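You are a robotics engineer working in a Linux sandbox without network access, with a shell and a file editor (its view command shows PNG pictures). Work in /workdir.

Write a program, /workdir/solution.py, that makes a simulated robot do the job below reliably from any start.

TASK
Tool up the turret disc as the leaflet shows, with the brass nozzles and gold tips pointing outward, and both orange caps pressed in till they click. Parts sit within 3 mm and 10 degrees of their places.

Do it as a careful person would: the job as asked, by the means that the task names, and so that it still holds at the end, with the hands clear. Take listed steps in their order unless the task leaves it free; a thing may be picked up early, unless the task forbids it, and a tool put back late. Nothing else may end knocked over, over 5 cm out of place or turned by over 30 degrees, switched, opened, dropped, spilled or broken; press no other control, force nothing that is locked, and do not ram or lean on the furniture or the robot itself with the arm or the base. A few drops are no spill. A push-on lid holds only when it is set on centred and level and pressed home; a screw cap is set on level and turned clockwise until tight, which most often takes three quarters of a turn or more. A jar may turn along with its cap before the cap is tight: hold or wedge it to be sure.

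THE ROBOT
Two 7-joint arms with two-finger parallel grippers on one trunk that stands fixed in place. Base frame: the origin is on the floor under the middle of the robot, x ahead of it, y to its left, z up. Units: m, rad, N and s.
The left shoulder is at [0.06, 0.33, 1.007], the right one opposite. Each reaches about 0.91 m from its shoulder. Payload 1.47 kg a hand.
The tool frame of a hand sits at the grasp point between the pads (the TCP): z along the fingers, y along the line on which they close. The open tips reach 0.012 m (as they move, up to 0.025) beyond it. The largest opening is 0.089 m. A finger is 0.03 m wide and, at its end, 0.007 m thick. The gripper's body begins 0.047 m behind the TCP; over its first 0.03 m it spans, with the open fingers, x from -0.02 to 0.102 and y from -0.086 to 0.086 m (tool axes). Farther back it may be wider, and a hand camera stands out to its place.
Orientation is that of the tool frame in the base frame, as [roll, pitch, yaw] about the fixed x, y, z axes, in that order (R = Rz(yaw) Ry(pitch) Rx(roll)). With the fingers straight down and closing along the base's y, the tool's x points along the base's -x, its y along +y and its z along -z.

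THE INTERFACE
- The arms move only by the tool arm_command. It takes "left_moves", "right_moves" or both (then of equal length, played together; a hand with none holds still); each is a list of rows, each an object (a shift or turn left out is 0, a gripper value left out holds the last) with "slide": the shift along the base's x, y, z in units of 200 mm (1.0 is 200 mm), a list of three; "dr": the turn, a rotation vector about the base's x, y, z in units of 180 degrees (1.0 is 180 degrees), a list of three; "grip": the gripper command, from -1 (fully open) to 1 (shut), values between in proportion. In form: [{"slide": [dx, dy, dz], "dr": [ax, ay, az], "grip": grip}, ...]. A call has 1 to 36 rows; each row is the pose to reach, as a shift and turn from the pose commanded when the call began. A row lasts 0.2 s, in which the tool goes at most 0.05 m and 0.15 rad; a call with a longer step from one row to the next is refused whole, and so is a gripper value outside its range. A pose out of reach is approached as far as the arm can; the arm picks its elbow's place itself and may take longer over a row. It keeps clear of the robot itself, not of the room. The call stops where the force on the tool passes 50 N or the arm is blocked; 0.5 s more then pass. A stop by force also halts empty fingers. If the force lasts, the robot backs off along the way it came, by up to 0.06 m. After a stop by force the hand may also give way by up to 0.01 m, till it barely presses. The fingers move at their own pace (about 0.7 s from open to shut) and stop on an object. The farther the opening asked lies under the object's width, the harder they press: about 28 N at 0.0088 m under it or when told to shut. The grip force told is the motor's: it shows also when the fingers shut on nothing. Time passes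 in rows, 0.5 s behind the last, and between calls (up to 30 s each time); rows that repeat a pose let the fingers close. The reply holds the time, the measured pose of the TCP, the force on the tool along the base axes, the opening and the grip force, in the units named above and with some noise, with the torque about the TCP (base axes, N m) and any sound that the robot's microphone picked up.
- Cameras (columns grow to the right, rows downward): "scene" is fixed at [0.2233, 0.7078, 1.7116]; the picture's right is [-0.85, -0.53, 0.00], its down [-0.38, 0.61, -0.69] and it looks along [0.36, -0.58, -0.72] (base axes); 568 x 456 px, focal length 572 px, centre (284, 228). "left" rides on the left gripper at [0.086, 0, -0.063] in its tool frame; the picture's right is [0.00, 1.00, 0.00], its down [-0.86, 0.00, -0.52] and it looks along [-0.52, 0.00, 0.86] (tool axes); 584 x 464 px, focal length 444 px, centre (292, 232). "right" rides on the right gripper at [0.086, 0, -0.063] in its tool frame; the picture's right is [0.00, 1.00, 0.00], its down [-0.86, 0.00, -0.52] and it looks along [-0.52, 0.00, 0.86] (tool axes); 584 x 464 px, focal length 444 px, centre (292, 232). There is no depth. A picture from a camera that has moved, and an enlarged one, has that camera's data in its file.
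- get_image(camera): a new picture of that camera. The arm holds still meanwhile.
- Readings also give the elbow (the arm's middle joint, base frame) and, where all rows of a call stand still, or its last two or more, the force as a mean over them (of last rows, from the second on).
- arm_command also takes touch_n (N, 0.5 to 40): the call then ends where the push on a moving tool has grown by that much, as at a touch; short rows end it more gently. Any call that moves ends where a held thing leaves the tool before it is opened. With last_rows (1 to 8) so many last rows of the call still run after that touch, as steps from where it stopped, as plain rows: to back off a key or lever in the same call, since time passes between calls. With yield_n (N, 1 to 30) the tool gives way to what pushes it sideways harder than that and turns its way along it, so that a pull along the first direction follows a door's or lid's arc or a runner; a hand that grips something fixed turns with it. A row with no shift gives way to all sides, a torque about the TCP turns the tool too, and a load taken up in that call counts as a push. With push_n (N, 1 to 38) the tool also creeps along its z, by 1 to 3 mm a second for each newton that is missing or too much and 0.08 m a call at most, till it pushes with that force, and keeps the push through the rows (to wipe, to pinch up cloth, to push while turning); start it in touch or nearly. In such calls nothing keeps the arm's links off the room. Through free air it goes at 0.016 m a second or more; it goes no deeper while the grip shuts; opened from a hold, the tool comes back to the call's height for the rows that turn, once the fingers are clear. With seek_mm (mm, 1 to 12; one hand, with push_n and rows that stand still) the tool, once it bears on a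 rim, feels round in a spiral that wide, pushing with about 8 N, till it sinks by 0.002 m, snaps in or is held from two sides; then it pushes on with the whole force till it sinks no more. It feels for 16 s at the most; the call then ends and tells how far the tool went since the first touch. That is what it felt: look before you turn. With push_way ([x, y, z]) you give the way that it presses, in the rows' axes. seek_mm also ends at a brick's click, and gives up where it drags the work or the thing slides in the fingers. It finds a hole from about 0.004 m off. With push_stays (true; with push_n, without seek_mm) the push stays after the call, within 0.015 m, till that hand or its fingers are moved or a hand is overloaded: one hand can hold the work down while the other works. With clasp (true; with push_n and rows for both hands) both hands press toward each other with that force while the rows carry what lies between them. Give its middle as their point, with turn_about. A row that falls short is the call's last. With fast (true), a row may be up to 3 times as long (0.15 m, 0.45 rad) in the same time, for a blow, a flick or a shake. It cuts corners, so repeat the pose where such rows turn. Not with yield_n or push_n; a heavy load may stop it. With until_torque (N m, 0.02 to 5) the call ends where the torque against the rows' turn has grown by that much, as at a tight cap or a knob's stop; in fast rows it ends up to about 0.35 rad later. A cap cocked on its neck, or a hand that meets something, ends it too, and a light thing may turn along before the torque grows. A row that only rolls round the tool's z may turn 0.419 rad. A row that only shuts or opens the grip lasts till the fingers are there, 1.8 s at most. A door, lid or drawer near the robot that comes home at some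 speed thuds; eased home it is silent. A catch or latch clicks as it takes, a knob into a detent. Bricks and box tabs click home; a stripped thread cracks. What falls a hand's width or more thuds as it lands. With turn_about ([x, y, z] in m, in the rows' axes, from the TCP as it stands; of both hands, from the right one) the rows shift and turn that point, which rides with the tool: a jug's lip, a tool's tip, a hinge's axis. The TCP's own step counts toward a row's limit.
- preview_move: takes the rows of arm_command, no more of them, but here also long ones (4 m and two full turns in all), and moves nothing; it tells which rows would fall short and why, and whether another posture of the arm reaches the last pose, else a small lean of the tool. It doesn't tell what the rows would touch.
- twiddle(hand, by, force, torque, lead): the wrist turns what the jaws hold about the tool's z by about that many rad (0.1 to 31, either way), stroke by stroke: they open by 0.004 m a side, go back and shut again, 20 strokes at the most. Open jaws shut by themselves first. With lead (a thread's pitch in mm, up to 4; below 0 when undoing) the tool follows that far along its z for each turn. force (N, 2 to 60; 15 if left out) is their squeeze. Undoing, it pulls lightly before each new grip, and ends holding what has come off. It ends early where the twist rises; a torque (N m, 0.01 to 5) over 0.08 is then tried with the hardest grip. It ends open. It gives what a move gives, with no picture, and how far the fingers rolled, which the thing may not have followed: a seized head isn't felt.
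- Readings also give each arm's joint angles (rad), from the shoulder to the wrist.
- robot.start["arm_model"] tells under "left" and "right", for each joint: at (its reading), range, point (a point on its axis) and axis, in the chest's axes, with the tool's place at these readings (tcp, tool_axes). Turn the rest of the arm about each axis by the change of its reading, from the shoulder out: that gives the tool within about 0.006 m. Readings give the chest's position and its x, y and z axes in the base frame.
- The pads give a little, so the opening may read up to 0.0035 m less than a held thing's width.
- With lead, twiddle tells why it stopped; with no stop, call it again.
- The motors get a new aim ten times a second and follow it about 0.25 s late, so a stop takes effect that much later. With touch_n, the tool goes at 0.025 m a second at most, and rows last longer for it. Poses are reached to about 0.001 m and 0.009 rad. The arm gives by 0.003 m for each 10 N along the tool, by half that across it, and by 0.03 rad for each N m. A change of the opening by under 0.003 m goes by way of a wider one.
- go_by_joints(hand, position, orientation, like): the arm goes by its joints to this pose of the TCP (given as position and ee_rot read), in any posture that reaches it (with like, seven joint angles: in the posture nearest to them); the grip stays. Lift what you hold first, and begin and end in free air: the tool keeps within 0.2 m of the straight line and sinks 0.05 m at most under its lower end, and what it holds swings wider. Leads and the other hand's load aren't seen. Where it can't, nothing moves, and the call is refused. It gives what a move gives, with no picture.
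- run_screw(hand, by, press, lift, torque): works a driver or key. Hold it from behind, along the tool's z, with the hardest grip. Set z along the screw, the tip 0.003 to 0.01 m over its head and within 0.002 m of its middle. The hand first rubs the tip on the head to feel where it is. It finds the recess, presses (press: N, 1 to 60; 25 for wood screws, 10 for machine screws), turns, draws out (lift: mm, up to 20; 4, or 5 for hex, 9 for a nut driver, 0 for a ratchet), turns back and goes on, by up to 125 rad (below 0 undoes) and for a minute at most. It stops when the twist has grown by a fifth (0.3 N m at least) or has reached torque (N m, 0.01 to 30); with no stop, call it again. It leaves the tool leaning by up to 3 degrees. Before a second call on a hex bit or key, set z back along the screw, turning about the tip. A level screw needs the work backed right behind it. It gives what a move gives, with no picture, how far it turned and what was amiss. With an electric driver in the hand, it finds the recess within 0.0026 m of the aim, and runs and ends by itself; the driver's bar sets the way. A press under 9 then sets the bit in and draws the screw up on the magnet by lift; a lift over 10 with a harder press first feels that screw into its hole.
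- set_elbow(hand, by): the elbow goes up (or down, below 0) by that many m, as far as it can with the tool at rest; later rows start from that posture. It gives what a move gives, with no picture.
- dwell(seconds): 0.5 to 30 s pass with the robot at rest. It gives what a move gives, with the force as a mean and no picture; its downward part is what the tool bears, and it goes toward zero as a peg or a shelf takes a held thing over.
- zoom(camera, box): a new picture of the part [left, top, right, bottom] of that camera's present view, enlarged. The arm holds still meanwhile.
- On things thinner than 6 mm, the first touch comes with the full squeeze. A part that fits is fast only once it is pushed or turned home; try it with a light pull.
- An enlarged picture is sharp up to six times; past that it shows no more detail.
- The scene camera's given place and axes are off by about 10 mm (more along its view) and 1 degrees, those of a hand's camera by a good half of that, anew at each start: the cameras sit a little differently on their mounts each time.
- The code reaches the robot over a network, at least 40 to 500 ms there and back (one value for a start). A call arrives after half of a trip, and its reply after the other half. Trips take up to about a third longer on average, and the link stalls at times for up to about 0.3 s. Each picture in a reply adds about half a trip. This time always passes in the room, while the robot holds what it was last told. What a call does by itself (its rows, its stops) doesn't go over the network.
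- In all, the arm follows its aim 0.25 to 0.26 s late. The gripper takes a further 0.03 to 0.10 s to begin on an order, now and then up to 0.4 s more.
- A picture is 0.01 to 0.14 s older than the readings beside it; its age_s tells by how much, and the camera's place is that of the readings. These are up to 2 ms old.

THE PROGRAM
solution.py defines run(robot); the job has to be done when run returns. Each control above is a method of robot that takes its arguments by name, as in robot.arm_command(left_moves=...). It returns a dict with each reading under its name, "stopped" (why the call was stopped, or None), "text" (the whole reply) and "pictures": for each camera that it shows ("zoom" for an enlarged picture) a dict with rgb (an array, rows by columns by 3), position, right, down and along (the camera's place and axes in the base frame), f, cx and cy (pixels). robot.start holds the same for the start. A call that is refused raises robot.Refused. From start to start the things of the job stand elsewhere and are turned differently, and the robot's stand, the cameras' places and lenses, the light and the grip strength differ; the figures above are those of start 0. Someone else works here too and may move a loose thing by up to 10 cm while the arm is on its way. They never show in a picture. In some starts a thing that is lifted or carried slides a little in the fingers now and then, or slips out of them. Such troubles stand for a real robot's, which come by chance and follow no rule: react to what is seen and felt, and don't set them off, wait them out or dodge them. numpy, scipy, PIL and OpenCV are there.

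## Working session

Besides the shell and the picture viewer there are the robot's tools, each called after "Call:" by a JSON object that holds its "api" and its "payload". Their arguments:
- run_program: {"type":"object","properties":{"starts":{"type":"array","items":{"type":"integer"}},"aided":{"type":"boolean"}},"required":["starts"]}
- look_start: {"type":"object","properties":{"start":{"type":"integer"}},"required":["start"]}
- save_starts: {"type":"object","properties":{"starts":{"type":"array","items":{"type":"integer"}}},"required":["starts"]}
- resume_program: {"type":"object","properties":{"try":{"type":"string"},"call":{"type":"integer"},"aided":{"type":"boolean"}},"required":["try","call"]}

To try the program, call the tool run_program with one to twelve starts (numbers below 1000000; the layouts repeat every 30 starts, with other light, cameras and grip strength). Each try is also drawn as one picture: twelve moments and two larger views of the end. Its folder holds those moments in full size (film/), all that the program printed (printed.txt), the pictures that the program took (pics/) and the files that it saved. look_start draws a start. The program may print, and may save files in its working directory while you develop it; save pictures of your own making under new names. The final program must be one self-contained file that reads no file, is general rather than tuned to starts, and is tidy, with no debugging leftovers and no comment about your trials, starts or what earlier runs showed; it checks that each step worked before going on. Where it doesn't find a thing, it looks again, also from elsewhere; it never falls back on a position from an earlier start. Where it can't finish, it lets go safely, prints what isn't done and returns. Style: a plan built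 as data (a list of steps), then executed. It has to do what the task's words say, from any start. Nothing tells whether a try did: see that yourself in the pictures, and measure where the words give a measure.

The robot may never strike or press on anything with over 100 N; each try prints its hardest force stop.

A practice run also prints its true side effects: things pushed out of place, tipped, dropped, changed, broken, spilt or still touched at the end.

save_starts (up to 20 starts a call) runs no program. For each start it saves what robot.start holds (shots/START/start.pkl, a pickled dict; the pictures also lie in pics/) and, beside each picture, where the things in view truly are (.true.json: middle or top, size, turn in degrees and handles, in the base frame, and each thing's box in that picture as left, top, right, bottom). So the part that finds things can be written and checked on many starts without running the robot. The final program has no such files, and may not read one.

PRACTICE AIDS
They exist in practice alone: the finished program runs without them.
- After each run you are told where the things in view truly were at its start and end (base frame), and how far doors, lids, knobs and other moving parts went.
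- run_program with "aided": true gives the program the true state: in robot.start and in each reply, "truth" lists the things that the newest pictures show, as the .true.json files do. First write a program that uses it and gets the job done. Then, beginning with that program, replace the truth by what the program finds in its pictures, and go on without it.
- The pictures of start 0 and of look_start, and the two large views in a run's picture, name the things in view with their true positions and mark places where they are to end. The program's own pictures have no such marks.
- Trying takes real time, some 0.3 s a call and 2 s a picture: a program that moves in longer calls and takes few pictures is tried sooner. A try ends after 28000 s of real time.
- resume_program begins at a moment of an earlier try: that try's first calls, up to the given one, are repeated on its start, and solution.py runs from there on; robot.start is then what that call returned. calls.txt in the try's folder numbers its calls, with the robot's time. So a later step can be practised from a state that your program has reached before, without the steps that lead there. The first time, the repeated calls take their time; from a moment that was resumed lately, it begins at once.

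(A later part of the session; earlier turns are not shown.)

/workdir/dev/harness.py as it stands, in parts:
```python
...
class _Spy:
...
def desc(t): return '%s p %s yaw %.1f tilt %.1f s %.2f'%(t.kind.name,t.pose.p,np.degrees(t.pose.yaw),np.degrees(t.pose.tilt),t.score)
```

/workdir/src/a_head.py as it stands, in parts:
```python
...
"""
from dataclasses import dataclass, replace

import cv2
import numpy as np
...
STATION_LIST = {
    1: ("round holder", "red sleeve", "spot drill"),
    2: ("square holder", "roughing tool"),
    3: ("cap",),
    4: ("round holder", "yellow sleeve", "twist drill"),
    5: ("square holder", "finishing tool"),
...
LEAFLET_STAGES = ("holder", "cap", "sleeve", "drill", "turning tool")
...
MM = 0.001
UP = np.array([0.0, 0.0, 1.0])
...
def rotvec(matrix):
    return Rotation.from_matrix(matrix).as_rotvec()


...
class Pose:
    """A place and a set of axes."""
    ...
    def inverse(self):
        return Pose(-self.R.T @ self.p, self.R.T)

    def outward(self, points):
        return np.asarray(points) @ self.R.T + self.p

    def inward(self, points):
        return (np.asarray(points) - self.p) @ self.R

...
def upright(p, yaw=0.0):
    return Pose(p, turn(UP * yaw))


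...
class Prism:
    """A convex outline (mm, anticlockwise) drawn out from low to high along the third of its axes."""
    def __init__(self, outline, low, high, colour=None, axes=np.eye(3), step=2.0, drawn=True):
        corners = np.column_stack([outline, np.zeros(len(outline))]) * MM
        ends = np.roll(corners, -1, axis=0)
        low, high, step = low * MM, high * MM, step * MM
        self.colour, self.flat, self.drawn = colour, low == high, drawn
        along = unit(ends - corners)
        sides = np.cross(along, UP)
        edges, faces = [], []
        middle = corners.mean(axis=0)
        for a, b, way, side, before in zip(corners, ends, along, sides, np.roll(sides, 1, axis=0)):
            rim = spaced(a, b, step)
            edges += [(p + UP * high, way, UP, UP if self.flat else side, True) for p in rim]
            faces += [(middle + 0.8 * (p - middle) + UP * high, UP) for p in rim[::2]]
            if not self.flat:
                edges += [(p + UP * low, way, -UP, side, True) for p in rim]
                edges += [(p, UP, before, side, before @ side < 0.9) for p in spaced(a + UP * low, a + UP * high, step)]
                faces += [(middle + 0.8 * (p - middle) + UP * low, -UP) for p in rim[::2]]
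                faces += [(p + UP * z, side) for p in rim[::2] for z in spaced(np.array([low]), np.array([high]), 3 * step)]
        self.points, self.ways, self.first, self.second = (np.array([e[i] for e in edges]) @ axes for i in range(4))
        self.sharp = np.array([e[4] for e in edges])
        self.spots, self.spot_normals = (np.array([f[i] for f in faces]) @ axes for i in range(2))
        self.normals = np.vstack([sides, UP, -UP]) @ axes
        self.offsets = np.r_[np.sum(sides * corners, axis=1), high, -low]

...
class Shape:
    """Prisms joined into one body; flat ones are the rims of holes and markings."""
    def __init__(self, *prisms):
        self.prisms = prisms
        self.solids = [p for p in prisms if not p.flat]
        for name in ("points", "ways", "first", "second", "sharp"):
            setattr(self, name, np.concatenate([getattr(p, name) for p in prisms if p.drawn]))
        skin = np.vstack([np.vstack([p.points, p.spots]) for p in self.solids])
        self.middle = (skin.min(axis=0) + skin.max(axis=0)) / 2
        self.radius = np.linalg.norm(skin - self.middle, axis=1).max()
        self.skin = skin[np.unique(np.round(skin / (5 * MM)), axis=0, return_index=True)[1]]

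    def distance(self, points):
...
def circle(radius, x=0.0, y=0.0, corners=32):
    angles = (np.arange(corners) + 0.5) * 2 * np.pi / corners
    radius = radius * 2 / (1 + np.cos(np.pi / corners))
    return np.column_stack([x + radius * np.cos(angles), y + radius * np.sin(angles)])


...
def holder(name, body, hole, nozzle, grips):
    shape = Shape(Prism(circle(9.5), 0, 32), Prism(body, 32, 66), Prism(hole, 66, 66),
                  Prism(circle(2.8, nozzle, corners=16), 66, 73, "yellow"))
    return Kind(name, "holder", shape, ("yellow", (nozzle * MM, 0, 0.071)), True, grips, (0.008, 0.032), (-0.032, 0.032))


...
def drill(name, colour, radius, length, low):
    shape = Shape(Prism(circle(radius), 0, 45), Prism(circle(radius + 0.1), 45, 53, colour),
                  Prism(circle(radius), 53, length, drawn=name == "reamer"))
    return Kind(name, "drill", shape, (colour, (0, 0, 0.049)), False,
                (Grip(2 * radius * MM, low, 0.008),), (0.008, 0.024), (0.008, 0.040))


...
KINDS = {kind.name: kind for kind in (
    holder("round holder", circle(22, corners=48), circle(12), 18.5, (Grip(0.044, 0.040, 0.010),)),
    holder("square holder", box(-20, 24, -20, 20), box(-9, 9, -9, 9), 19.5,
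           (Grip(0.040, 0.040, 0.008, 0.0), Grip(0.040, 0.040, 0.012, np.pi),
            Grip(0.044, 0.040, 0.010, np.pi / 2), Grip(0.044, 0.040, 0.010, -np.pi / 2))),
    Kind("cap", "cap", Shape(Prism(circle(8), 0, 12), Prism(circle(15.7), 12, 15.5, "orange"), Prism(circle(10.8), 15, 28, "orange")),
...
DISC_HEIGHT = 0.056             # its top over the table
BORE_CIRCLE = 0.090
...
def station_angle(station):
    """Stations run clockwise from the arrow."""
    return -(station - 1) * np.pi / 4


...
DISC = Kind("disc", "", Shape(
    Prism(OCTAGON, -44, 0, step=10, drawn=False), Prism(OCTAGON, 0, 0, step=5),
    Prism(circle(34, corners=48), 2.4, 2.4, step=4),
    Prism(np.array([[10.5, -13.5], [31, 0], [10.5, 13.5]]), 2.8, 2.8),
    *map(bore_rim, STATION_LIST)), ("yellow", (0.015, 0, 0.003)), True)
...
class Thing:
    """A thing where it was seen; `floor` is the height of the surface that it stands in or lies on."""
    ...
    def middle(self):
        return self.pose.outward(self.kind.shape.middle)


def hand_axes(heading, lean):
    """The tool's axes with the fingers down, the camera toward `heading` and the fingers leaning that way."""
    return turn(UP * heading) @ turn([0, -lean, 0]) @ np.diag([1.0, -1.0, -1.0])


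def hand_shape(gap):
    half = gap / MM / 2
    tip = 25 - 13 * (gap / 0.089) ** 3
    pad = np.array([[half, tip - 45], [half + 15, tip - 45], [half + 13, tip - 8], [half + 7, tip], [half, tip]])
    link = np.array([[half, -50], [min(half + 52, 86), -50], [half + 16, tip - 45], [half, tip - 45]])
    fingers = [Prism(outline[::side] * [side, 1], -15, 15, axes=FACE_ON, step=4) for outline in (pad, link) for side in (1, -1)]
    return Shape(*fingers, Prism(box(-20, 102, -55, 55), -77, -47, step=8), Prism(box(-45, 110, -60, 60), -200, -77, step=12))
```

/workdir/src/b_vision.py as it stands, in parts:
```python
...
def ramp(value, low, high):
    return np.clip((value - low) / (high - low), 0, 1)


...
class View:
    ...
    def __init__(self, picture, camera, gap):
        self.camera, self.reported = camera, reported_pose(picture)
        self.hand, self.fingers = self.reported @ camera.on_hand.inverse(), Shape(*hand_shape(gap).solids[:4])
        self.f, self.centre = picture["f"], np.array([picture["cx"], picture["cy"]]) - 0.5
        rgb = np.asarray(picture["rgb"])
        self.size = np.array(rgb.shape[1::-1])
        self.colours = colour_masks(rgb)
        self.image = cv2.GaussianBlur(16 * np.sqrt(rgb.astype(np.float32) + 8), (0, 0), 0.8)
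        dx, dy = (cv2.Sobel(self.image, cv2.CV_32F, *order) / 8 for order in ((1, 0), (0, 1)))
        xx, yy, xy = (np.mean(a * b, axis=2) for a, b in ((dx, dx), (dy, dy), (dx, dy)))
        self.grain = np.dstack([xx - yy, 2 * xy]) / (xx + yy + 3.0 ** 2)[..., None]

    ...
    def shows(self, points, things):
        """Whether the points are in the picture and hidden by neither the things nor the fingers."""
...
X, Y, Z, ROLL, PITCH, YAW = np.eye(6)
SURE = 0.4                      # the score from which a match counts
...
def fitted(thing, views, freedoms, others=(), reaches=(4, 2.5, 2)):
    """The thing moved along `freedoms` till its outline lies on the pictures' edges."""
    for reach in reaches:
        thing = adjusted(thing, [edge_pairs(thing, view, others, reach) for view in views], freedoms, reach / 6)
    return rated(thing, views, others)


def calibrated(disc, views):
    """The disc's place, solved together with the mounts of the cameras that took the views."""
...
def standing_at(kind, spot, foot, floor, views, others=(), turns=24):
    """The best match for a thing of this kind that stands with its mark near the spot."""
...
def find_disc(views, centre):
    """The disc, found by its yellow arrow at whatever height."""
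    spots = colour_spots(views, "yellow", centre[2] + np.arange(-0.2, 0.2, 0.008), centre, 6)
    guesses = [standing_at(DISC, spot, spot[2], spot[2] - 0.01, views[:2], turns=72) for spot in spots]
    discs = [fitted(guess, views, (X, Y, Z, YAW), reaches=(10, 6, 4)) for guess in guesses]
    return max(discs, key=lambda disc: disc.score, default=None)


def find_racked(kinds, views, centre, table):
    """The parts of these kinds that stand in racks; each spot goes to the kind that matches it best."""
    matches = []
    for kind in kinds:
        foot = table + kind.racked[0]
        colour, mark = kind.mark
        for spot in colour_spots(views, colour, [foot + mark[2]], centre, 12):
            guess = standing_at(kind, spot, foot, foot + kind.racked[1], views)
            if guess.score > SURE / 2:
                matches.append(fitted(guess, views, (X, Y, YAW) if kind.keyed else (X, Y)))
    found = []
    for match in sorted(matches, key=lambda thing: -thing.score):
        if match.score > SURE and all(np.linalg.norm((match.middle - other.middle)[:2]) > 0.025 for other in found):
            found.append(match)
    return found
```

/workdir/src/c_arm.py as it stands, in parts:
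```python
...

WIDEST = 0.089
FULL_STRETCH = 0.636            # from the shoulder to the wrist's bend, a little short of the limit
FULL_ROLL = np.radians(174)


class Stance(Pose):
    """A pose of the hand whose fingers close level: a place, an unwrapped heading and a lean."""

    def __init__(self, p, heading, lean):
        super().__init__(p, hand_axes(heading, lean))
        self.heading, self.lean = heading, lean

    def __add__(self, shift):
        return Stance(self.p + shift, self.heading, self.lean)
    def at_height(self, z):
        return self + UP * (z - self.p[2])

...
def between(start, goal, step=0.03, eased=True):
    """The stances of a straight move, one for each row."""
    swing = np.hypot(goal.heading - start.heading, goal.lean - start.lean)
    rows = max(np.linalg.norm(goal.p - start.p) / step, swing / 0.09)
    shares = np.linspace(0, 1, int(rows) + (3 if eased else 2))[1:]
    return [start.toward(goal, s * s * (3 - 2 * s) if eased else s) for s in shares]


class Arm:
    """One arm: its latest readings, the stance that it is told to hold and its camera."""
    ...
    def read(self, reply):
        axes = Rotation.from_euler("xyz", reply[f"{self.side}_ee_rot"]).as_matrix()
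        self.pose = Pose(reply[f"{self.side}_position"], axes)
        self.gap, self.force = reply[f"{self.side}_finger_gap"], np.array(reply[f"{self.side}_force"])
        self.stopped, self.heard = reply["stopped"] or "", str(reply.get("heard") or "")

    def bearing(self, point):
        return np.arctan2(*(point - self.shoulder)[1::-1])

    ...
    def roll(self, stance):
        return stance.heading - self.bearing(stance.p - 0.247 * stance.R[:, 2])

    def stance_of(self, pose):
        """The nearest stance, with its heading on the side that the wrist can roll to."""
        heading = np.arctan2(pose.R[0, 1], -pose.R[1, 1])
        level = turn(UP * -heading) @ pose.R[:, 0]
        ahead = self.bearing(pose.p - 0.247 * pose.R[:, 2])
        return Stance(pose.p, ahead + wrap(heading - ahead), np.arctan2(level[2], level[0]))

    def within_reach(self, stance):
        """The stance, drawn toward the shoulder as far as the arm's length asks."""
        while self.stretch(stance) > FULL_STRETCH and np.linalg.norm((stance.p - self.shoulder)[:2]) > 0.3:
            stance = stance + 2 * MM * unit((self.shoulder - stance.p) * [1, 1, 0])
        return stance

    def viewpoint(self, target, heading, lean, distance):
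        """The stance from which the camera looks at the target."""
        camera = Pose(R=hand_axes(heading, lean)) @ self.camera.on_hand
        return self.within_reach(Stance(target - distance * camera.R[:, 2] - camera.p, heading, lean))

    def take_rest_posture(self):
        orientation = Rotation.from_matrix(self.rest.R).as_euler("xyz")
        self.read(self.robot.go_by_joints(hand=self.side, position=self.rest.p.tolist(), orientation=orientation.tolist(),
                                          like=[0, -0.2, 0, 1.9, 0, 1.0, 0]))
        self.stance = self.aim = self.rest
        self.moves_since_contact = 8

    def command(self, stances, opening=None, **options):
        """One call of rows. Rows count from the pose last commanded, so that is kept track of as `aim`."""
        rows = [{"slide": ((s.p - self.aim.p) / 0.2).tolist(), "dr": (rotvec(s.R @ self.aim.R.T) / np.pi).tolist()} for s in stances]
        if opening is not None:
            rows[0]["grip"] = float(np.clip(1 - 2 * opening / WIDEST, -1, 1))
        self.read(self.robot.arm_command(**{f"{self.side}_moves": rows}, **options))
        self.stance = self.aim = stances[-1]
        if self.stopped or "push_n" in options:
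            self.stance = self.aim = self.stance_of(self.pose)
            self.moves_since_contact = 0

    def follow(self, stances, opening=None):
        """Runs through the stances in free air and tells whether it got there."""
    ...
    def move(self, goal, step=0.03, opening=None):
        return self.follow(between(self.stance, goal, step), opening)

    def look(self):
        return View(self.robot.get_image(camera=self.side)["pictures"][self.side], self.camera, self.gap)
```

View /workdir/pics/m1.png

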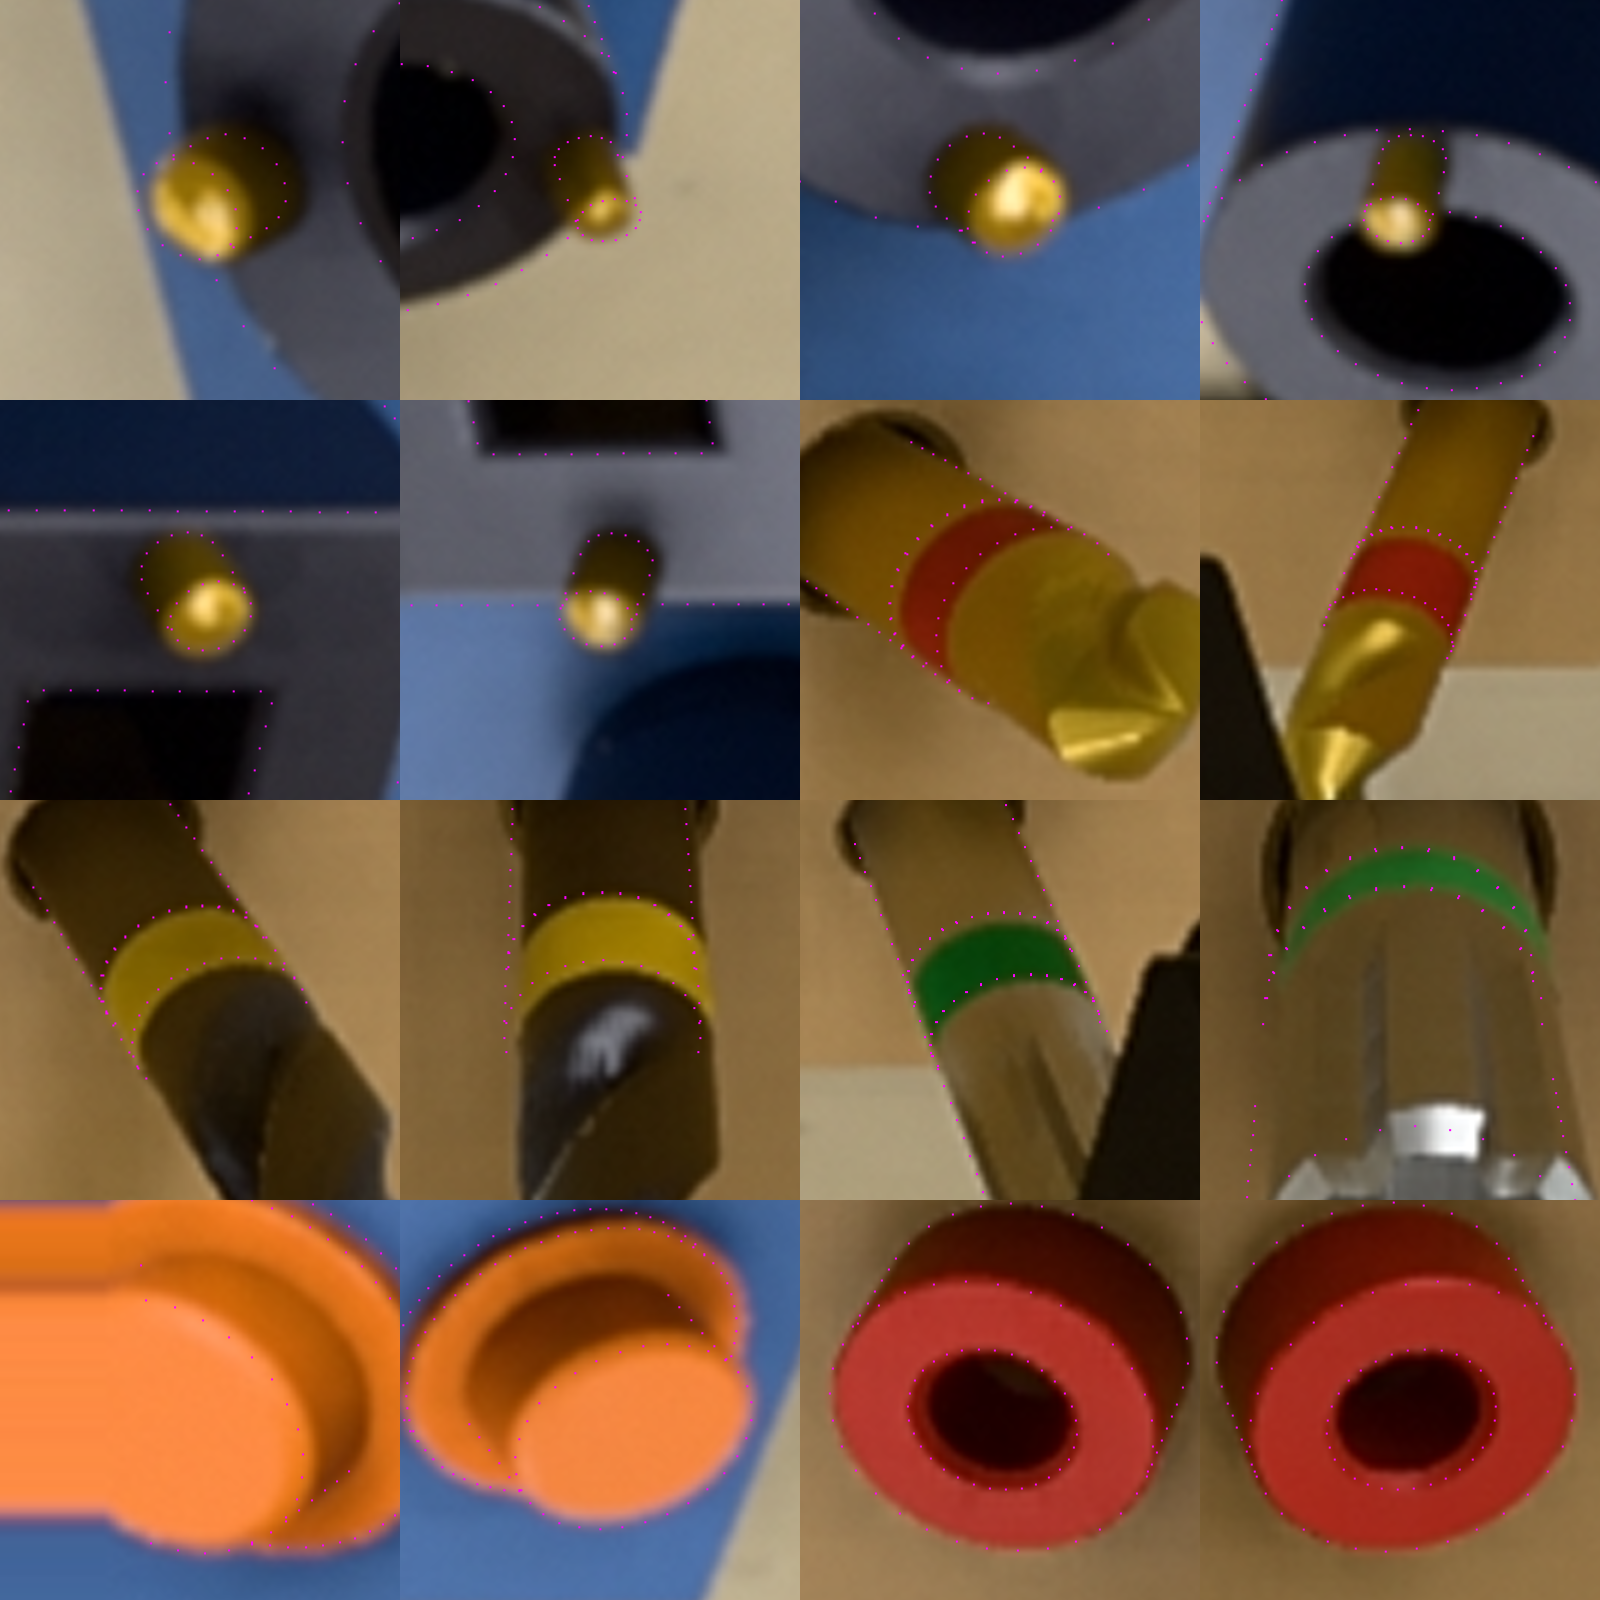

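```bash
cd /workdir; python - <<'E'
s=open('src/a_head.py').read()
s=s.replace("Prism(circle(2.8, nozzle, corners=16), 66, 73","Prism(circle(3.1, nozzle, corners=16), 66, 73")
s=s.replace("circle(22, corners=48), circle(12), 18.5,","circle(21.8, corners=48), circle(12), 18,")
s=s.replace("Shape(Prism(circle(radius), 0, 45), Prism(circle(radius + 0.1), 45, 53, colour),","Shape(Prism(circle(radius - 0.2), 0, 46), Prism(circle(radius), 46, 54, colour),")
s=s.replace('Prism(circle(radius), 53, length, drawn=name == "reamer"))','Prism(circle(radius - 0.2), 54, length, drawn=False))')
s=s.replace("(colour, (0, 0, 0.049))","(colour, (0, 0, 0.050))")
s=s.replace('''def hand_shape(gap):
    half = gap / MM / 2
    tip = 25 - 13 * (gap / 0.089) ** 3
''','''WIDEST = 0.089


def finger_length(gap):
    """How far the fingertips reach beyond the TCP."""
    return 0.025 - 0.013 * (gap / WIDEST) ** 3


@cache
def hand_shape(gap):
    """Two pads, the links behind them, and the body with the camera, in the tool frame."""
    half, tip = gap / MM / 2, finger_length(gap) / MM
''')
s=s.replace("from dataclasses import dataclass, replace\n","from dataclasses import dataclass, replace\nfrom functools import cache\n")
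s=s.replace('''        self.normals = np.vstack([sides, UP, -UP]) @ axes
''','''        skin = np.vstack([self.points, self.spots])
        self.skin = skin[np.unique(np.round(skin / (4 * MM)), axis=0, return_index=True)[1]]
        self.normals = np.vstack([sides, UP, -UP]) @ axes
''')
s=s.replace('''        skin = np.vstack([np.vstack([p.points, p.spots]) for p in self.solids])
        self.middle = (skin.min(axis=0) + skin.max(axis=0)) / 2
        self.radius = np.linalg.norm(skin - self.middle, axis=1).max()
        self.skin = skin[np.unique(np.round(skin / (5 * MM)), axis=0, return_index=True)[1]]
''','''        self.skin = np.vstack([p.skin for p in self.solids])
        self.middle = (self.skin.min(axis=0) + self.skin.max(axis=0)) / 2
        self.radius = np.linalg.norm(self.skin - self.middle, axis=1).max()
''')
s=s.replace('''        return self.pose.outward(self.kind.shape.middle)
''','''        return self.pose.outward(self.kind.shape.middle)

    @property
    def top(self):
        return self.pose.outward(self.kind.shape.skin)[:, 2].max()


def gaps(shape, pose, things, horizon=0.03):
    """The room between a placed shape and each solid of the things near it."""
    skin = pose.outward(shape.skin)
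    found = [horizon]
    for thing in things:
        near = skin[np.linalg.norm(skin - thing.middle, axis=1) < thing.kind.shape.radius + horizon]
        for solid in thing.kind.shape.solids if len(near) else ():
            found.append(min(solid.distance(thing.pose.inward(near)).min(),
                             shape.distance(pose.inward(thing.pose.outward(solid.skin))).min(), horizon))
    return np.array(found)
''')
open('src/a_head.py','w').write(s)
s=open('src/b_vision.py').read()
s=s.replace("Shape(*hand_shape(gap).solids[:4])","Shape(*hand_shape(round(gap, 3)).solids[:4])")
s=s.replace('''            guess = standing_at(kind, spot, foot, foot + kind.racked[1], views)
''','''            if sum(view.shows(spot[None], ())[0] for view in views) < len(views) - 1:
                continue
            guess = standing_at(kind, spot, foot, foot + kind.racked[1], views)
''')
open('src/b_vision.py','w').write(s)
s=open('src/c_arm.py').read()
s=s.replace("WIDEST = 0.089\n","")
s=s.replace('''    def look(self):''','''    def feel_down(self, z, newtons, step=4 * MM):
        """Goes straight down to this height, and tells whether it touched something on the way."""
        start, aim = self.stance, self.aim
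        self.command(between(start, start.at_height(z), step, eased=False), touch_n=newtons)
        return bool(self.stopped)

    def open_to(self, opening):
        self.command([self.stance] * 2, opening)

    def look(self):''')
s=s.replace("        start, aim = self.stance, self.aim\n        self.command(between(start, start.at_height(z), step, eased=False), touch_n=newtons)","        self.command(between(self.stance, self.stance.at_height(z), step, eased=False), touch_n=newtons)")
s=s.replace('''        self.stance = self.aim = stances[-1]
        if self.stopped or "push_n" in options:
''','''        self.stance = self.aim = stances[-1]
        if "as much as was asked" in self.stopped:
            self.stance = self.aim = self.stance.at_height(self.pose.p[2])
        elif self.stopped or "push_n" in options:
''')
open('src/c_arm.py','w').write(s)
E
cat > src/d_job.py <<'E'


# ------------------------------------------------------------------ planning

@dataclass(frozen=True)
class Step:
    kind: Kind
    station: int

    def __str__(self):
        return f"{self.kind.name} at station {self.station}"


def make_plan():
    return [Step(KINDS[name], station) for stage in LEAFLET_STAGES
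            for station, names in STATION_LIST.items() for name in names if KINDS[name].stage == stage]


LEANS = np.radians([10, 15, 20, 25])
HEADINGS = np.radians(np.arange(0, 360, 10))
OPEN_TO_TAKE, OPEN_TO_LEAVE = 0.022, 0.012      # over the part's width
HOVER = 0.008                                   # of a part's foot over the rim of its hole


@dataclass
class Errand:
    """One way to bring a part to a place."""
    cost: float
    arm: Arm
    part: Thing
    grip: Grip
    take: Stance
    put: Stance


def gripping(arm, pose, grip, heading, lean):
    """The stance in which the hand has an upright part by this grip."""
    corner = pose.p + UP * grip.low - grip.back * np.array([np.cos(heading), np.sin(heading), 0])
    axes = hand_axes(heading, lean)
    return arm.stance_of(Pose(corner - axes @ [-0.015, 0, finger_length(grip.width)], axes))


def awkwardness(arm, stance, rise, opening, things):
    """What it costs to work in this stance and to rise from it; infinite where the arm can't."""
    stretch = max(arm.stretch(stance), arm.stretch(stance + UP * rise))
    if stretch > FULL_STRETCH or abs(arm.roll(stance)) > FULL_ROLL:
        return np.inf
    room = gaps(hand_shape(round(opening, 3)), stance, things)
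    if room.min() < 0.5 * MM:
        return np.inf
    return ramp(stretch, 0.58, FULL_STRETCH) + 3 * (arm.roll(stance) / np.pi) ** 2 + np.sum(ramp(room, 0.012, 0) ** 2)


def errands(arm, part, place, things):
    """For each grip and lean, the least awkward way for this arm to bring an upright part to its place."""
    others = [thing for thing in things if thing is not part]
    for grip in part.kind.grips:
        offsets = HEADINGS if grip.heading is None else [grip.heading]
        for lean in LEANS:
            ends = []
            for thing, opening in ((part, OPEN_TO_TAKE), (place, OPEN_TO_LEAVE)):
                stances = [gripping(arm, thing.pose, grip, thing.pose.yaw + offset, lean) for offset in offsets]
                rise = thing.floor - thing.pose.p[2] + HOVER
                ends.append((stances, np.array([awkwardness(arm, s, rise, grip.width + opening, others) for s in stances])))
            (takes, take_costs), (puts, put_costs) = ends
            first, second = [np.argmin(take_costs + put_costs)] * 2 if part.kind.keyed else map(np.argmin, (take_costs, put_costs))
            cost = take_costs[first] + put_costs[second] + 20 * (lean - np.radians(15)) ** 2
            if np.isfinite(cost):
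                yield Errand(cost, arm, part, grip, takes[first], puts[second])


# ------------------------------------------------------------------ the work

class GiveUp(Exception):
    """The job can't go on."""


class Retry(Exception):
    """This attempt at a step has failed."""


DISC_VIEWS = ((0, 31, 0.30), (0, 44, 0.27), (-80, 12, 0.27), (0, 8, 0.26), (80, 12, 0.27))     # heading, lean, distance
RACK_VIEWS = ((80, 2, 0.33), (0, 12, 0.33), (0, 40, 0.35), (-80, 2, 0.33))


class Job:
    def __init__(self, robot):
        self.robot = robot
        self.arms = [Arm(robot, "left"), Arm(robot, "right")]
        self.disc = None
        self.loose = []
        self.mounted = {}

    @property
    def things(self):
        return [self.disc, *self.loose, *self.mounted.values()]

    @property
    def table(self):
        return self.disc.pose.p[2] - DISC_HEIGHT

    def place_of(self, step):
        foot, hidden = step.kind.seated
        pose = self.disc.pose @ upright([0, 0, foot], station_angle(step.station)) @ Pose([BORE_CIRCLE, 0, 0])
        return Thing(step.kind, pose, pose.p[2] + hidden)

    # -- getting about

    def room(self, stance, gap, load):
        """The least room that the hand and its load have."""
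        bodies = [(hand_shape(round(gap, 3)), stance)] + ([(load.kind.shape, stance @ load.pose)] if load else [])
        over_disc = min(pose.outward(shape.skin)[:, 2].min() for shape, pose in bodies) - self.disc.pose.p[2]
        return min(over_disc, *(gaps(shape, pose, self.things).min() for shape, pose in bodies))

    def travel(self, arm, goal, load=None, opening=None):
        """Up, across as low as is safe, and down. The other arm gets out of the way first."""
        for other in self.arms:
            if other is not arm and np.linalg.norm(other.stance.p - other.rest.p) > 0.01:
                self.go_round(other, other.rest, None, None)
        return self.go_round(arm, goal, load, opening)

    def go_round(self, arm, goal, load, opening):
        start = arm.stance
        for height in max(start.p[2], goal.p[2]) + np.arange(0, 0.25, 0.01):
            first, last = (arm.within_reach(stance.at_height(height)) for stance in (start, goal))
            across = [arm.within_reach(stance) for stance in between(first, last)]
            if not self.disc or all(self.room(stance, max(arm.gap, opening or 0), load) > 0.016 for stance in across):
                break
        legs = [[arm.within_reach(s) for s in between(a, b, 0.02)] if abs(a.p[2] - b.p[2]) > MM else []
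                for a, b in ((start, start.at_height(height)), (goal.at_height(height), goal))]
        return arm.follow(legs[0] + across + legs[1], opening)

    def look_round(self, arm, target, viewpoints):
        views = []
        for heading, lean, distance in viewpoints:
            heading = arm.bearing(target) + np.radians(heading) * arm.sign
            self.travel(arm, arm.viewpoint(target, heading, np.radians(lean), distance), opening=WIDEST)
            views.append(arm.look())
        return views

    # -- finding things

    def find_the_disc(self):
        left = self.arms[0]
        for ahead, aside in ((0.58, 0), (0.58, 0.25), (0.72, 0.1), (0.45, 0.1), (0.58, -0.15)):
            centre = np.array([left.shoulder[0] + ahead, aside, left.shoulder[2] - 0.25])
            views = [self.look_round(left, centre + [0, y, 0], [(0, 31, 0.42)])[0] for y in (0.09, 0, -0.09)]
            disc = find_disc(views, centre)
            if disc and disc.score > SURE:
                self.disc = disc
                return
        raise GiveUp("the disc was not found")

    def calibrate(self):
        views = []
        for arm in self.arms:
            views += self.look_round(arm, self.disc.pose.p, DISC_VIEWS)
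            self.disc = calibrated(self.disc, views)
        if self.disc.score < 1.5 * SURE:
            raise GiveUp("the cameras' pictures of the disc don't agree")

    def survey(self, target):
        """Looks at the table round the target and renews what is known of the parts there."""
        arm = min(self.arms, key=lambda arm: np.linalg.norm(arm.shoulder - target))
        target = np.array([*target[:2], self.table + 0.04])
        views = self.look_round(arm, target, RACK_VIEWS)
        found = [thing for thing in find_racked(KINDS.values(), views, target, self.table)
                 if self.disc.kind.shape.distance(self.disc.pose.inward(thing.middle * [1, 1, 0] + UP * self.disc.pose.p[2])) > 0.01]
        self.loose = found + [thing for thing in self.loose
                              if sum(view.shows(thing.middle[None], ())[0] for view in views) < len(views)
                              and all(np.linalg.norm(thing.middle - new.middle) > 0.025 for new in found)]

    def missing(self, plan):
        needed = [step.kind for step in plan if step not in self.mounted]
        return [kind for kind in dict.fromkeys(needed) if needed.count(kind) > sum(thing.kind is kind for thing in self.loose)]

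    def find_the_parts(self, plan):
        for ahead, aside in ((0.03, -0.32), (0.03, 0.32), (0.12, 0.25), (0.12, -0.25), (0, -0.5), (0, 0.5)):
            if self.missing(plan):
                self.survey(self.disc.pose.p + [ahead, aside, 0])

    # -- one step

    def take(self, errand):
        """Grips the part and draws it out of its hole. Gives the part as the hand holds it."""
        arm, part, grip = errand.arm, errand.part, errand.grip
        others = [thing for thing in self.things if thing is not part]
        over = arm.within_reach(errand.take + UP * (part.top - part.pose.p[2] - grip.low + 0.025))
        self.travel(arm, over, opening=grip.width + OPEN_TO_TAKE)
        seen = fitted(part, [arm.look()], (X, Y, YAW) if part.kind.keyed else (X, Y), others, reaches=(10, 6, 3, 2))
        note("hover", seen, part)
        if seen.score < 0.7 * SURE or np.linalg.norm(seen.pose.p - part.pose.p) > 3 * MM:
            self.survey(part.pose.p)
            raise Retry("it was no longer where it had been seen")
        arm.move(errand.take + UP * 0.02, step=0.02)
        touched = arm.feel_down(errand.take.p[2], 10)
        if not touched:
            arm.open_to(0)
        if touched or abs(arm.gap - grip.width) > 3 * MM:
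            self.let_go(arm, grip)
            self.survey(part.pose.p)
            raise Retry("the fingers did not close on it")
        view = arm.look()
        self.loose.remove(part)
        load = Thing(part.kind, arm.stance_of(view.hand).inverse() @ part.pose, -np.inf)
        centred = (errand.take.inverse() @ part.pose).p[1]
        load.pose.p[1] = centred
        reference = self.in_hand(view, load, part.floor)
        arm.move(arm.stance + UP * (part.floor - part.pose.p[2] + HOVER), step=0.012)
        return load, reference

    def in_hand(self, view, load, floor=-np.inf):
        axes = load.pose.R
        freedoms = [np.r_[axes[k], 0, 0, 0] for k in range(3)] + [np.r_[0, 0, 0, axes[1]]]
        seen = fitted(Thing(load.kind, view.hand @ load.pose, floor), [view], freedoms, reaches=(14, 8, 4, 3))
        seen = replace(seen, pose=view.hand.inverse() @ seen.pose)
        note("in hand", seen, load)
        return seen

    def let_go(self, arm, grip):
        arm.open_to(grip.width + OPEN_TO_LEAVE)
        arm.follow([arm.within_reach(s) for s in between(arm.stance, arm.stance + UP * 0.07, 0.02)])

    def put(self, errand, load, reference, place):
        arm, grip = errand.arm, errand.grip
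        depth = place.floor - place.pose.p[2]
        target = place.pose
        if not place.kind.keyed:
            target = upright(target.p, (errand.put @ load.pose).yaw)
        home = arm.stance_of(target @ load.pose.inverse())
        for attempt in range(3):
            if arm.gap > grip.width - 4 * MM:
                if attempt:
                    arm.move(home + UP * (depth + HOVER), step=0.012)
                else:
                    self.travel(arm, home + UP * (depth + HOVER), load)
            if arm.gap < grip.width - 4 * MM:
                raise Retry("it slipped out of the fingers")
            self.in_hand(arm.look(), reference)
            arm.feel_down(home.p[2] - 6 * MM, 8)
            note("down", arm.pose.p - home.p)
            if arm.pose.p[2] - home.p[2] > 4 * MM:
                arm.command([arm.stance] * 2, push_n=12, seek_mm=4 + 2 * attempt, push_way=[0, 0, -1])
                note("seek", arm.pose.p - home.p)
            if arm.pose.p[2] - home.p[2] < 4 * MM:
                break
        else:
            raise GiveUp("it does not go in")
        if place.kind.stage == "cap":
            for _ in range(2):
                if "snap" not in arm.heard:
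                    arm.feel_down(arm.stance.p[2] - 0.01, 12, step=2 * MM)
            note("click", arm.heard, arm.pose.p - home.p)
        self.let_go(arm, grip)
        seen = fitted(replace(place, pose=target), [arm.look()], (Z, YAW) if place.kind.keyed else (Z,), self.things, reaches=(8, 4, 2))
        note("seated", seen, replace(place, pose=target))

    def carry_out(self, step):
        place = self.place_of(step)
        options = [errand for part in self.loose if part.kind is step.kind for arm in self.arms
                   for errand in errands(arm, part, place, self.things)]
        if not options:
            raise GiveUp(f"no {step.kind.name} is within reach")
        errand = min(options, key=lambda errand: errand.cost)
        note("errand", step, errand)
        load, reference = self.take(errand)
        self.put(errand, load, reference, place)
        self.mounted[step] = place
E
cat >> dev/harness.py <<'E'
SPY=None
def note(tag,*a):
    out=[]
    if len(a)==2 and isinstance(a[0],Thing):
        d=a[1].pose.inverse()@a[0].pose
        out=['d',((a[0].pose.p-a[1].pose.p)*1e3).round(1),'rot',np.degrees(a[1].pose.R@rotvec(d.R)).round(1),'s %.2f'%a[0].score]
        if SPY and SPY.truth and tag!='in hand':
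            T=[t for t in SPY.truth if np.linalg.norm(np.array(t['centre'])-a[1].middle)<0.02]
            if T: t=T[0]; out+=['TRUE',((np.array(t['centre'])-a[1].middle)*1e3).round(1),t['yaw'],t['tilt']]
        if SPY and SPY.truth and tag=='in hand' and SPY.hand is not None:
            m=SPY.hand@a[1].pose; m=m.outward(a[1].kind.shape.middle-[0,0,0.0035*(a[1].kind.stage=='holder')])
            T=sorted([t for t in SPY.truth if np.linalg.norm(np.array(t['centre'])-m)<0.03],key=lambda t:np.linalg.norm(np.array(t['centre'])-m))
            if T: t=T[0]; out+=['TRUE',(SPY.hand.R.T@(np.array(t['centre'])-m)*1e3).round(1),t['yaw'],t['tilt']]
    elif tag=='errand':
        e=a[1]; out=['=====',a[0],e.arm.side,e.part.pose.p,'cost %.2f'%e.cost,'head',np.degrees([e.take.heading,e.put.heading,e.take.lean]).round(0),'stretch %.3f %.3f'%(e.arm.stretch(e.take),e.arm.stretch(e.put))]
    else: out=[(x*1e3).round(1) if isinstance(x,np.ndarray) else desc(x) if isinstance(x,Thing) else x for x in a]
    (SPY.log if SPY else print)(tag,*out)
_look=Arm.look
def _look2(s):
    v=_look(s)
    if SPY: SPY.hand=v.hand
    return v
Arm.look=_look2
E
cat > dev/e9.py <<'E'
def run(robot):
    global SPY
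    robot=SPY=_Spy(robot); job=Job(robot); plan=make_plan()
    for a in job.arms: a.take_rest_posture()
    job.find_the_disc(); job.calibrate(); job.find_the_parts(plan)
    note('disc',job.disc); _pk.dump({a.side:(a.camera.on_hand.p,a.camera.on_hand.R,a.camera.mount) for a in job.arms},open('cams.pkl','wb'))
    for t in job.loose: note('found',t)
    stage=None; bad=set()
    for step in plan:
        if step.station in bad: continue
        if step.kind.stage!=stage:
            stage=step.kind.stage
            for a in job.arms:
                if stage in('holder','turning tool'):
                    job.go_round(a,a.rest,None,None); a.take_rest_posture()
        robot.tag=step.kind.name.replace(' ','_')+str(step.station)
        try: job.carry_out(step)
        except Retry as e:
            print(step,e); note('RETRY',step,e); bad.add(step.station); robot.dwell(seconds=1.5)
            a=min(job.arms,key=lambda a:-np.linalg.norm(a.stance.p-a.rest.p)); p=a.stance.p.copy(); p[2]=0.78; robot.tag='lost'
            job.look_round(a,p,RACK_VIEWS); note('truth',[(t['name'],t['centre'],t['yaw'],t['tilt']) for t in robot.truth or [] if t['tilt']>3])
        except GiveUp as e:
            print(step,e); note('GIVEUP',step,e); return
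    robot.tag='end'; job.look_round(job.arms[1],job.disc.pose.p+[0,0,0.04],RACK_VIEWS)
    job.go_round(job.arms[1],job.arms[1].rest,None,None)
E
cat src/[a-z]_*.py dev/harness.py dev/e9.py > solution.py
cat > dev/t5.py <<'E'
import sys,pickle,time
exec(open('/workdir/solution.py').read())
TRUE={'round holder':[(0.5978,0.40,180),(0.5978,0.24,90),(0.6826,0.32,0)],'square holder':[(0.5978,0.32,-90),(0.6826,0.24,180),(0.6826,0.40,180)],'cap':[(0.8,0.285,0),(0.8,0.355,0)],
'red sleeve':[(0.585,-0.32,0)],'yellow sleeve':[(0.585,-0.395,0)],'green sleeve':[(0.585,-0.245,0)],'spot drill':[(0.755,-0.245,0)],'twist drill':[(0.755,-0.32,0)],'reamer':[(0.755,-0.395,0)],
'roughing tool':[(0.67,-0.395,180)],'finishing tool':[(0.67,-0.245,180)],'chamfering tool':[(0.67,-0.32,180)]}
class R: start=pickle.load(open('/workdir/shots/0/start.pkl','rb'))
job=Job(R); job.disc=Thing(DISC,upright([0.66,0,0.796],np.pi),0.786)
job.loose=[Thing(KINDS[k],upright([x,y,0.74+KINDS[k].racked[0]],np.radians(a)),0.74+sum(KINDS[k].racked)) for k in TRUE for x,y,a in TRUE[k]]
for step in make_plan():
    t0=time.time(); place=job.place_of(step)
    o=[e for part in job.loose if part.kind is step.kind for arm in job.arms for e in errands(arm,part,place,job.things)]
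    if not o: print(step,'NONE'); continue
    e=min(o,key=lambda e:e.cost); note('errand',step,e); job.loose.remove(e.part)
    load=Thing(step.kind,e.take.inverse()@e.part.pose,-1); a=e.arm; a.gap=e.grip.width; a.stance=e.take+UP*(e.part.floor-e.part.pose.p[2]+HOVER)
    P=[]; a.follow=lambda s,o: P.extend(s); job.go_round(a,e.put+UP*(place.floor-place.pose.p[2]+HOVER),load,None)
    print('     n',len(o),'rows',len(P),'foot z max %.3f'%max((s@load.pose).p[2] for s in P),'min room %.1f'%(1e3*min(job.room(s,a.gap,load) for s in P if (s@load.pose).p[2]>0.80)),'step %.3f %.2f'%(max(np.linalg.norm(x.p-y.p) for x,y in zip(P,P[1:])),max(np.linalg.norm(rotvec(x.R@y.R.T)) for x,y in zip(P,P[1:]))),round(time.time()-t0,1))
    job.mounted[step]=place
E
python dev/t5.py
```

```text
errand ===== round holder at station 1 left [0.5978 0.4    0.748 ] cost 0.17 head [-0. -0. 15.] stretch 0.405 0.481
     n 14 rows 23 foot z max 0.844 min room 8.0 step 0.040 0.00 2.2
errand ===== square holder at station 2 left [0.6826 0.4    0.748 ] cost 0.43 head [ -0. -45.  15.] stretch 0.487 0.463
     n 38 rows 21 foot z max 0.844 min room 8.0 step 0.040 0.09 0.3
errand ===== round holder at station 4 left [0.5978 0.24   0.748 ] cost 0.41 head [ 10. -35.  15.] stretch 0.411 0.579
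     n 10 rows 15 foot z max 0.814 min room 8.0 step 0.032 0.12 1.0
errand ===== square holder at station 5 left [0.5978 0.32   0.748 ] cost 2.43 head [-90.   0.  20.] stretch 0.469 0.616
     n 2 rows 28 foot z max 0.854 min room 8.0 step 0.028 0.12 0.2
errand ===== round holder at station 6 left [0.6826 0.32   0.748 ] cost 1.53 head [-20. -65.  20.] stretch 0.468 0.628
     n 2 rows 23 foot z max 0.854 min room 8.0 step 0.041 0.08 0.5
errand ===== square holder at station 8 left [0.6826 0.24   0.748 ] cost 0.83 head [-90. -45.  15.] stretch 0.549 0.529
     n 10 rows 21 foot z max 0.854 min room 8.0 step 0.039 0.10 0.2
errand ===== cap at station 3 left [0.8   0.355 0.748] cost 0.54 head [ -0. -40.  20.] stretch 0.582 0.493
     n 8 rows 17 foot z max 0.814 min room 8.0 step 0.041 0.09 1.3
errand ===== cap at station 7 left [0.8   0.285 0.748] cost 0.51 head [ -0. -50.  20.] stretch 0.583 0.578
     n 4 rows 25 foot z max 0.854 min room 8.0 step 0.040 0.09 0.6
errand ===== red sleeve at station 1 right [ 0.585 -0.32   0.75 ] cost 0.70 head [-0. 20. 15.] stretch 0.388 0.477
     n 4 rows 20 foot z max 0.858 min room 4.1 step 0.040 0.04 1.1
errand ===== yellow sleeve at station 4 right [ 0.585 -0.395  0.75 ] cost 1.50 head [-10.  35.  20.] stretch 0.371 0.616
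     n 2 rows 26 foot z max 0.868 min room 4.2 step 0.042 0.07 0.5
errand ===== green sleeve at station 6 right [ 0.585 -0.245  0.75 ] cost 1.12 head [ 10. -15.  20.] stretch 0.374 0.578
     n 6 rows 17 foot z max 0.858 min room 4.1 step 0.038 0.07 0.4
errand ===== spot drill at station 1 right [ 0.755 -0.245  0.748] cost 0.39 head [ 0. 40. 15.] stretch 0.564 0.479
     n 4 rows 20 foot z max 0.862 min room 5.3 step 0.038 0.09 0.7
errand ===== twist drill at station 4 right [ 0.755 -0.32   0.748] cost 1.02 head [-0. 35. 20.] stretch 0.538 0.620
     n 2 rows 22 foot z max 0.862 min room 5.3 step 0.041 0.07 0.3
errand ===== reamer at station 6 right [ 0.755 -0.395  0.748] cost 0.26 head [-10.  25.  20.] stretch 0.541 0.563
     n 4 rows 21 foot z max 0.862 min room 5.3 step 0.038 0.07 0.3
errand ===== roughing tool at station 2 right [ 0.67  -0.395  0.748] cost 1.08 head [ -0. -45.  15.] stretch 0.485 0.594
     n 4 rows 28 foot z max 0.898 min room 7.4 step 0.041 0.07 0.2
errand ===== finishing tool at station 5 right [ 0.67  -0.245  0.748] cost 5.21 head [180.   0.  15.] stretch 0.623 0.628
     n 1 rows 49 foot z max 0.918 min room 5.6 step 0.027 0.13 0.3
errand ===== chamfering tool at station 8 right [ 0.67  -0.32   0.748] cost 0.04 head [-0. 45. 15.] stretch 0.482 0.482
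     n 4 rows 19 foot z max 0.858 min room 8.0 step 0.037 0.11 0.1
```

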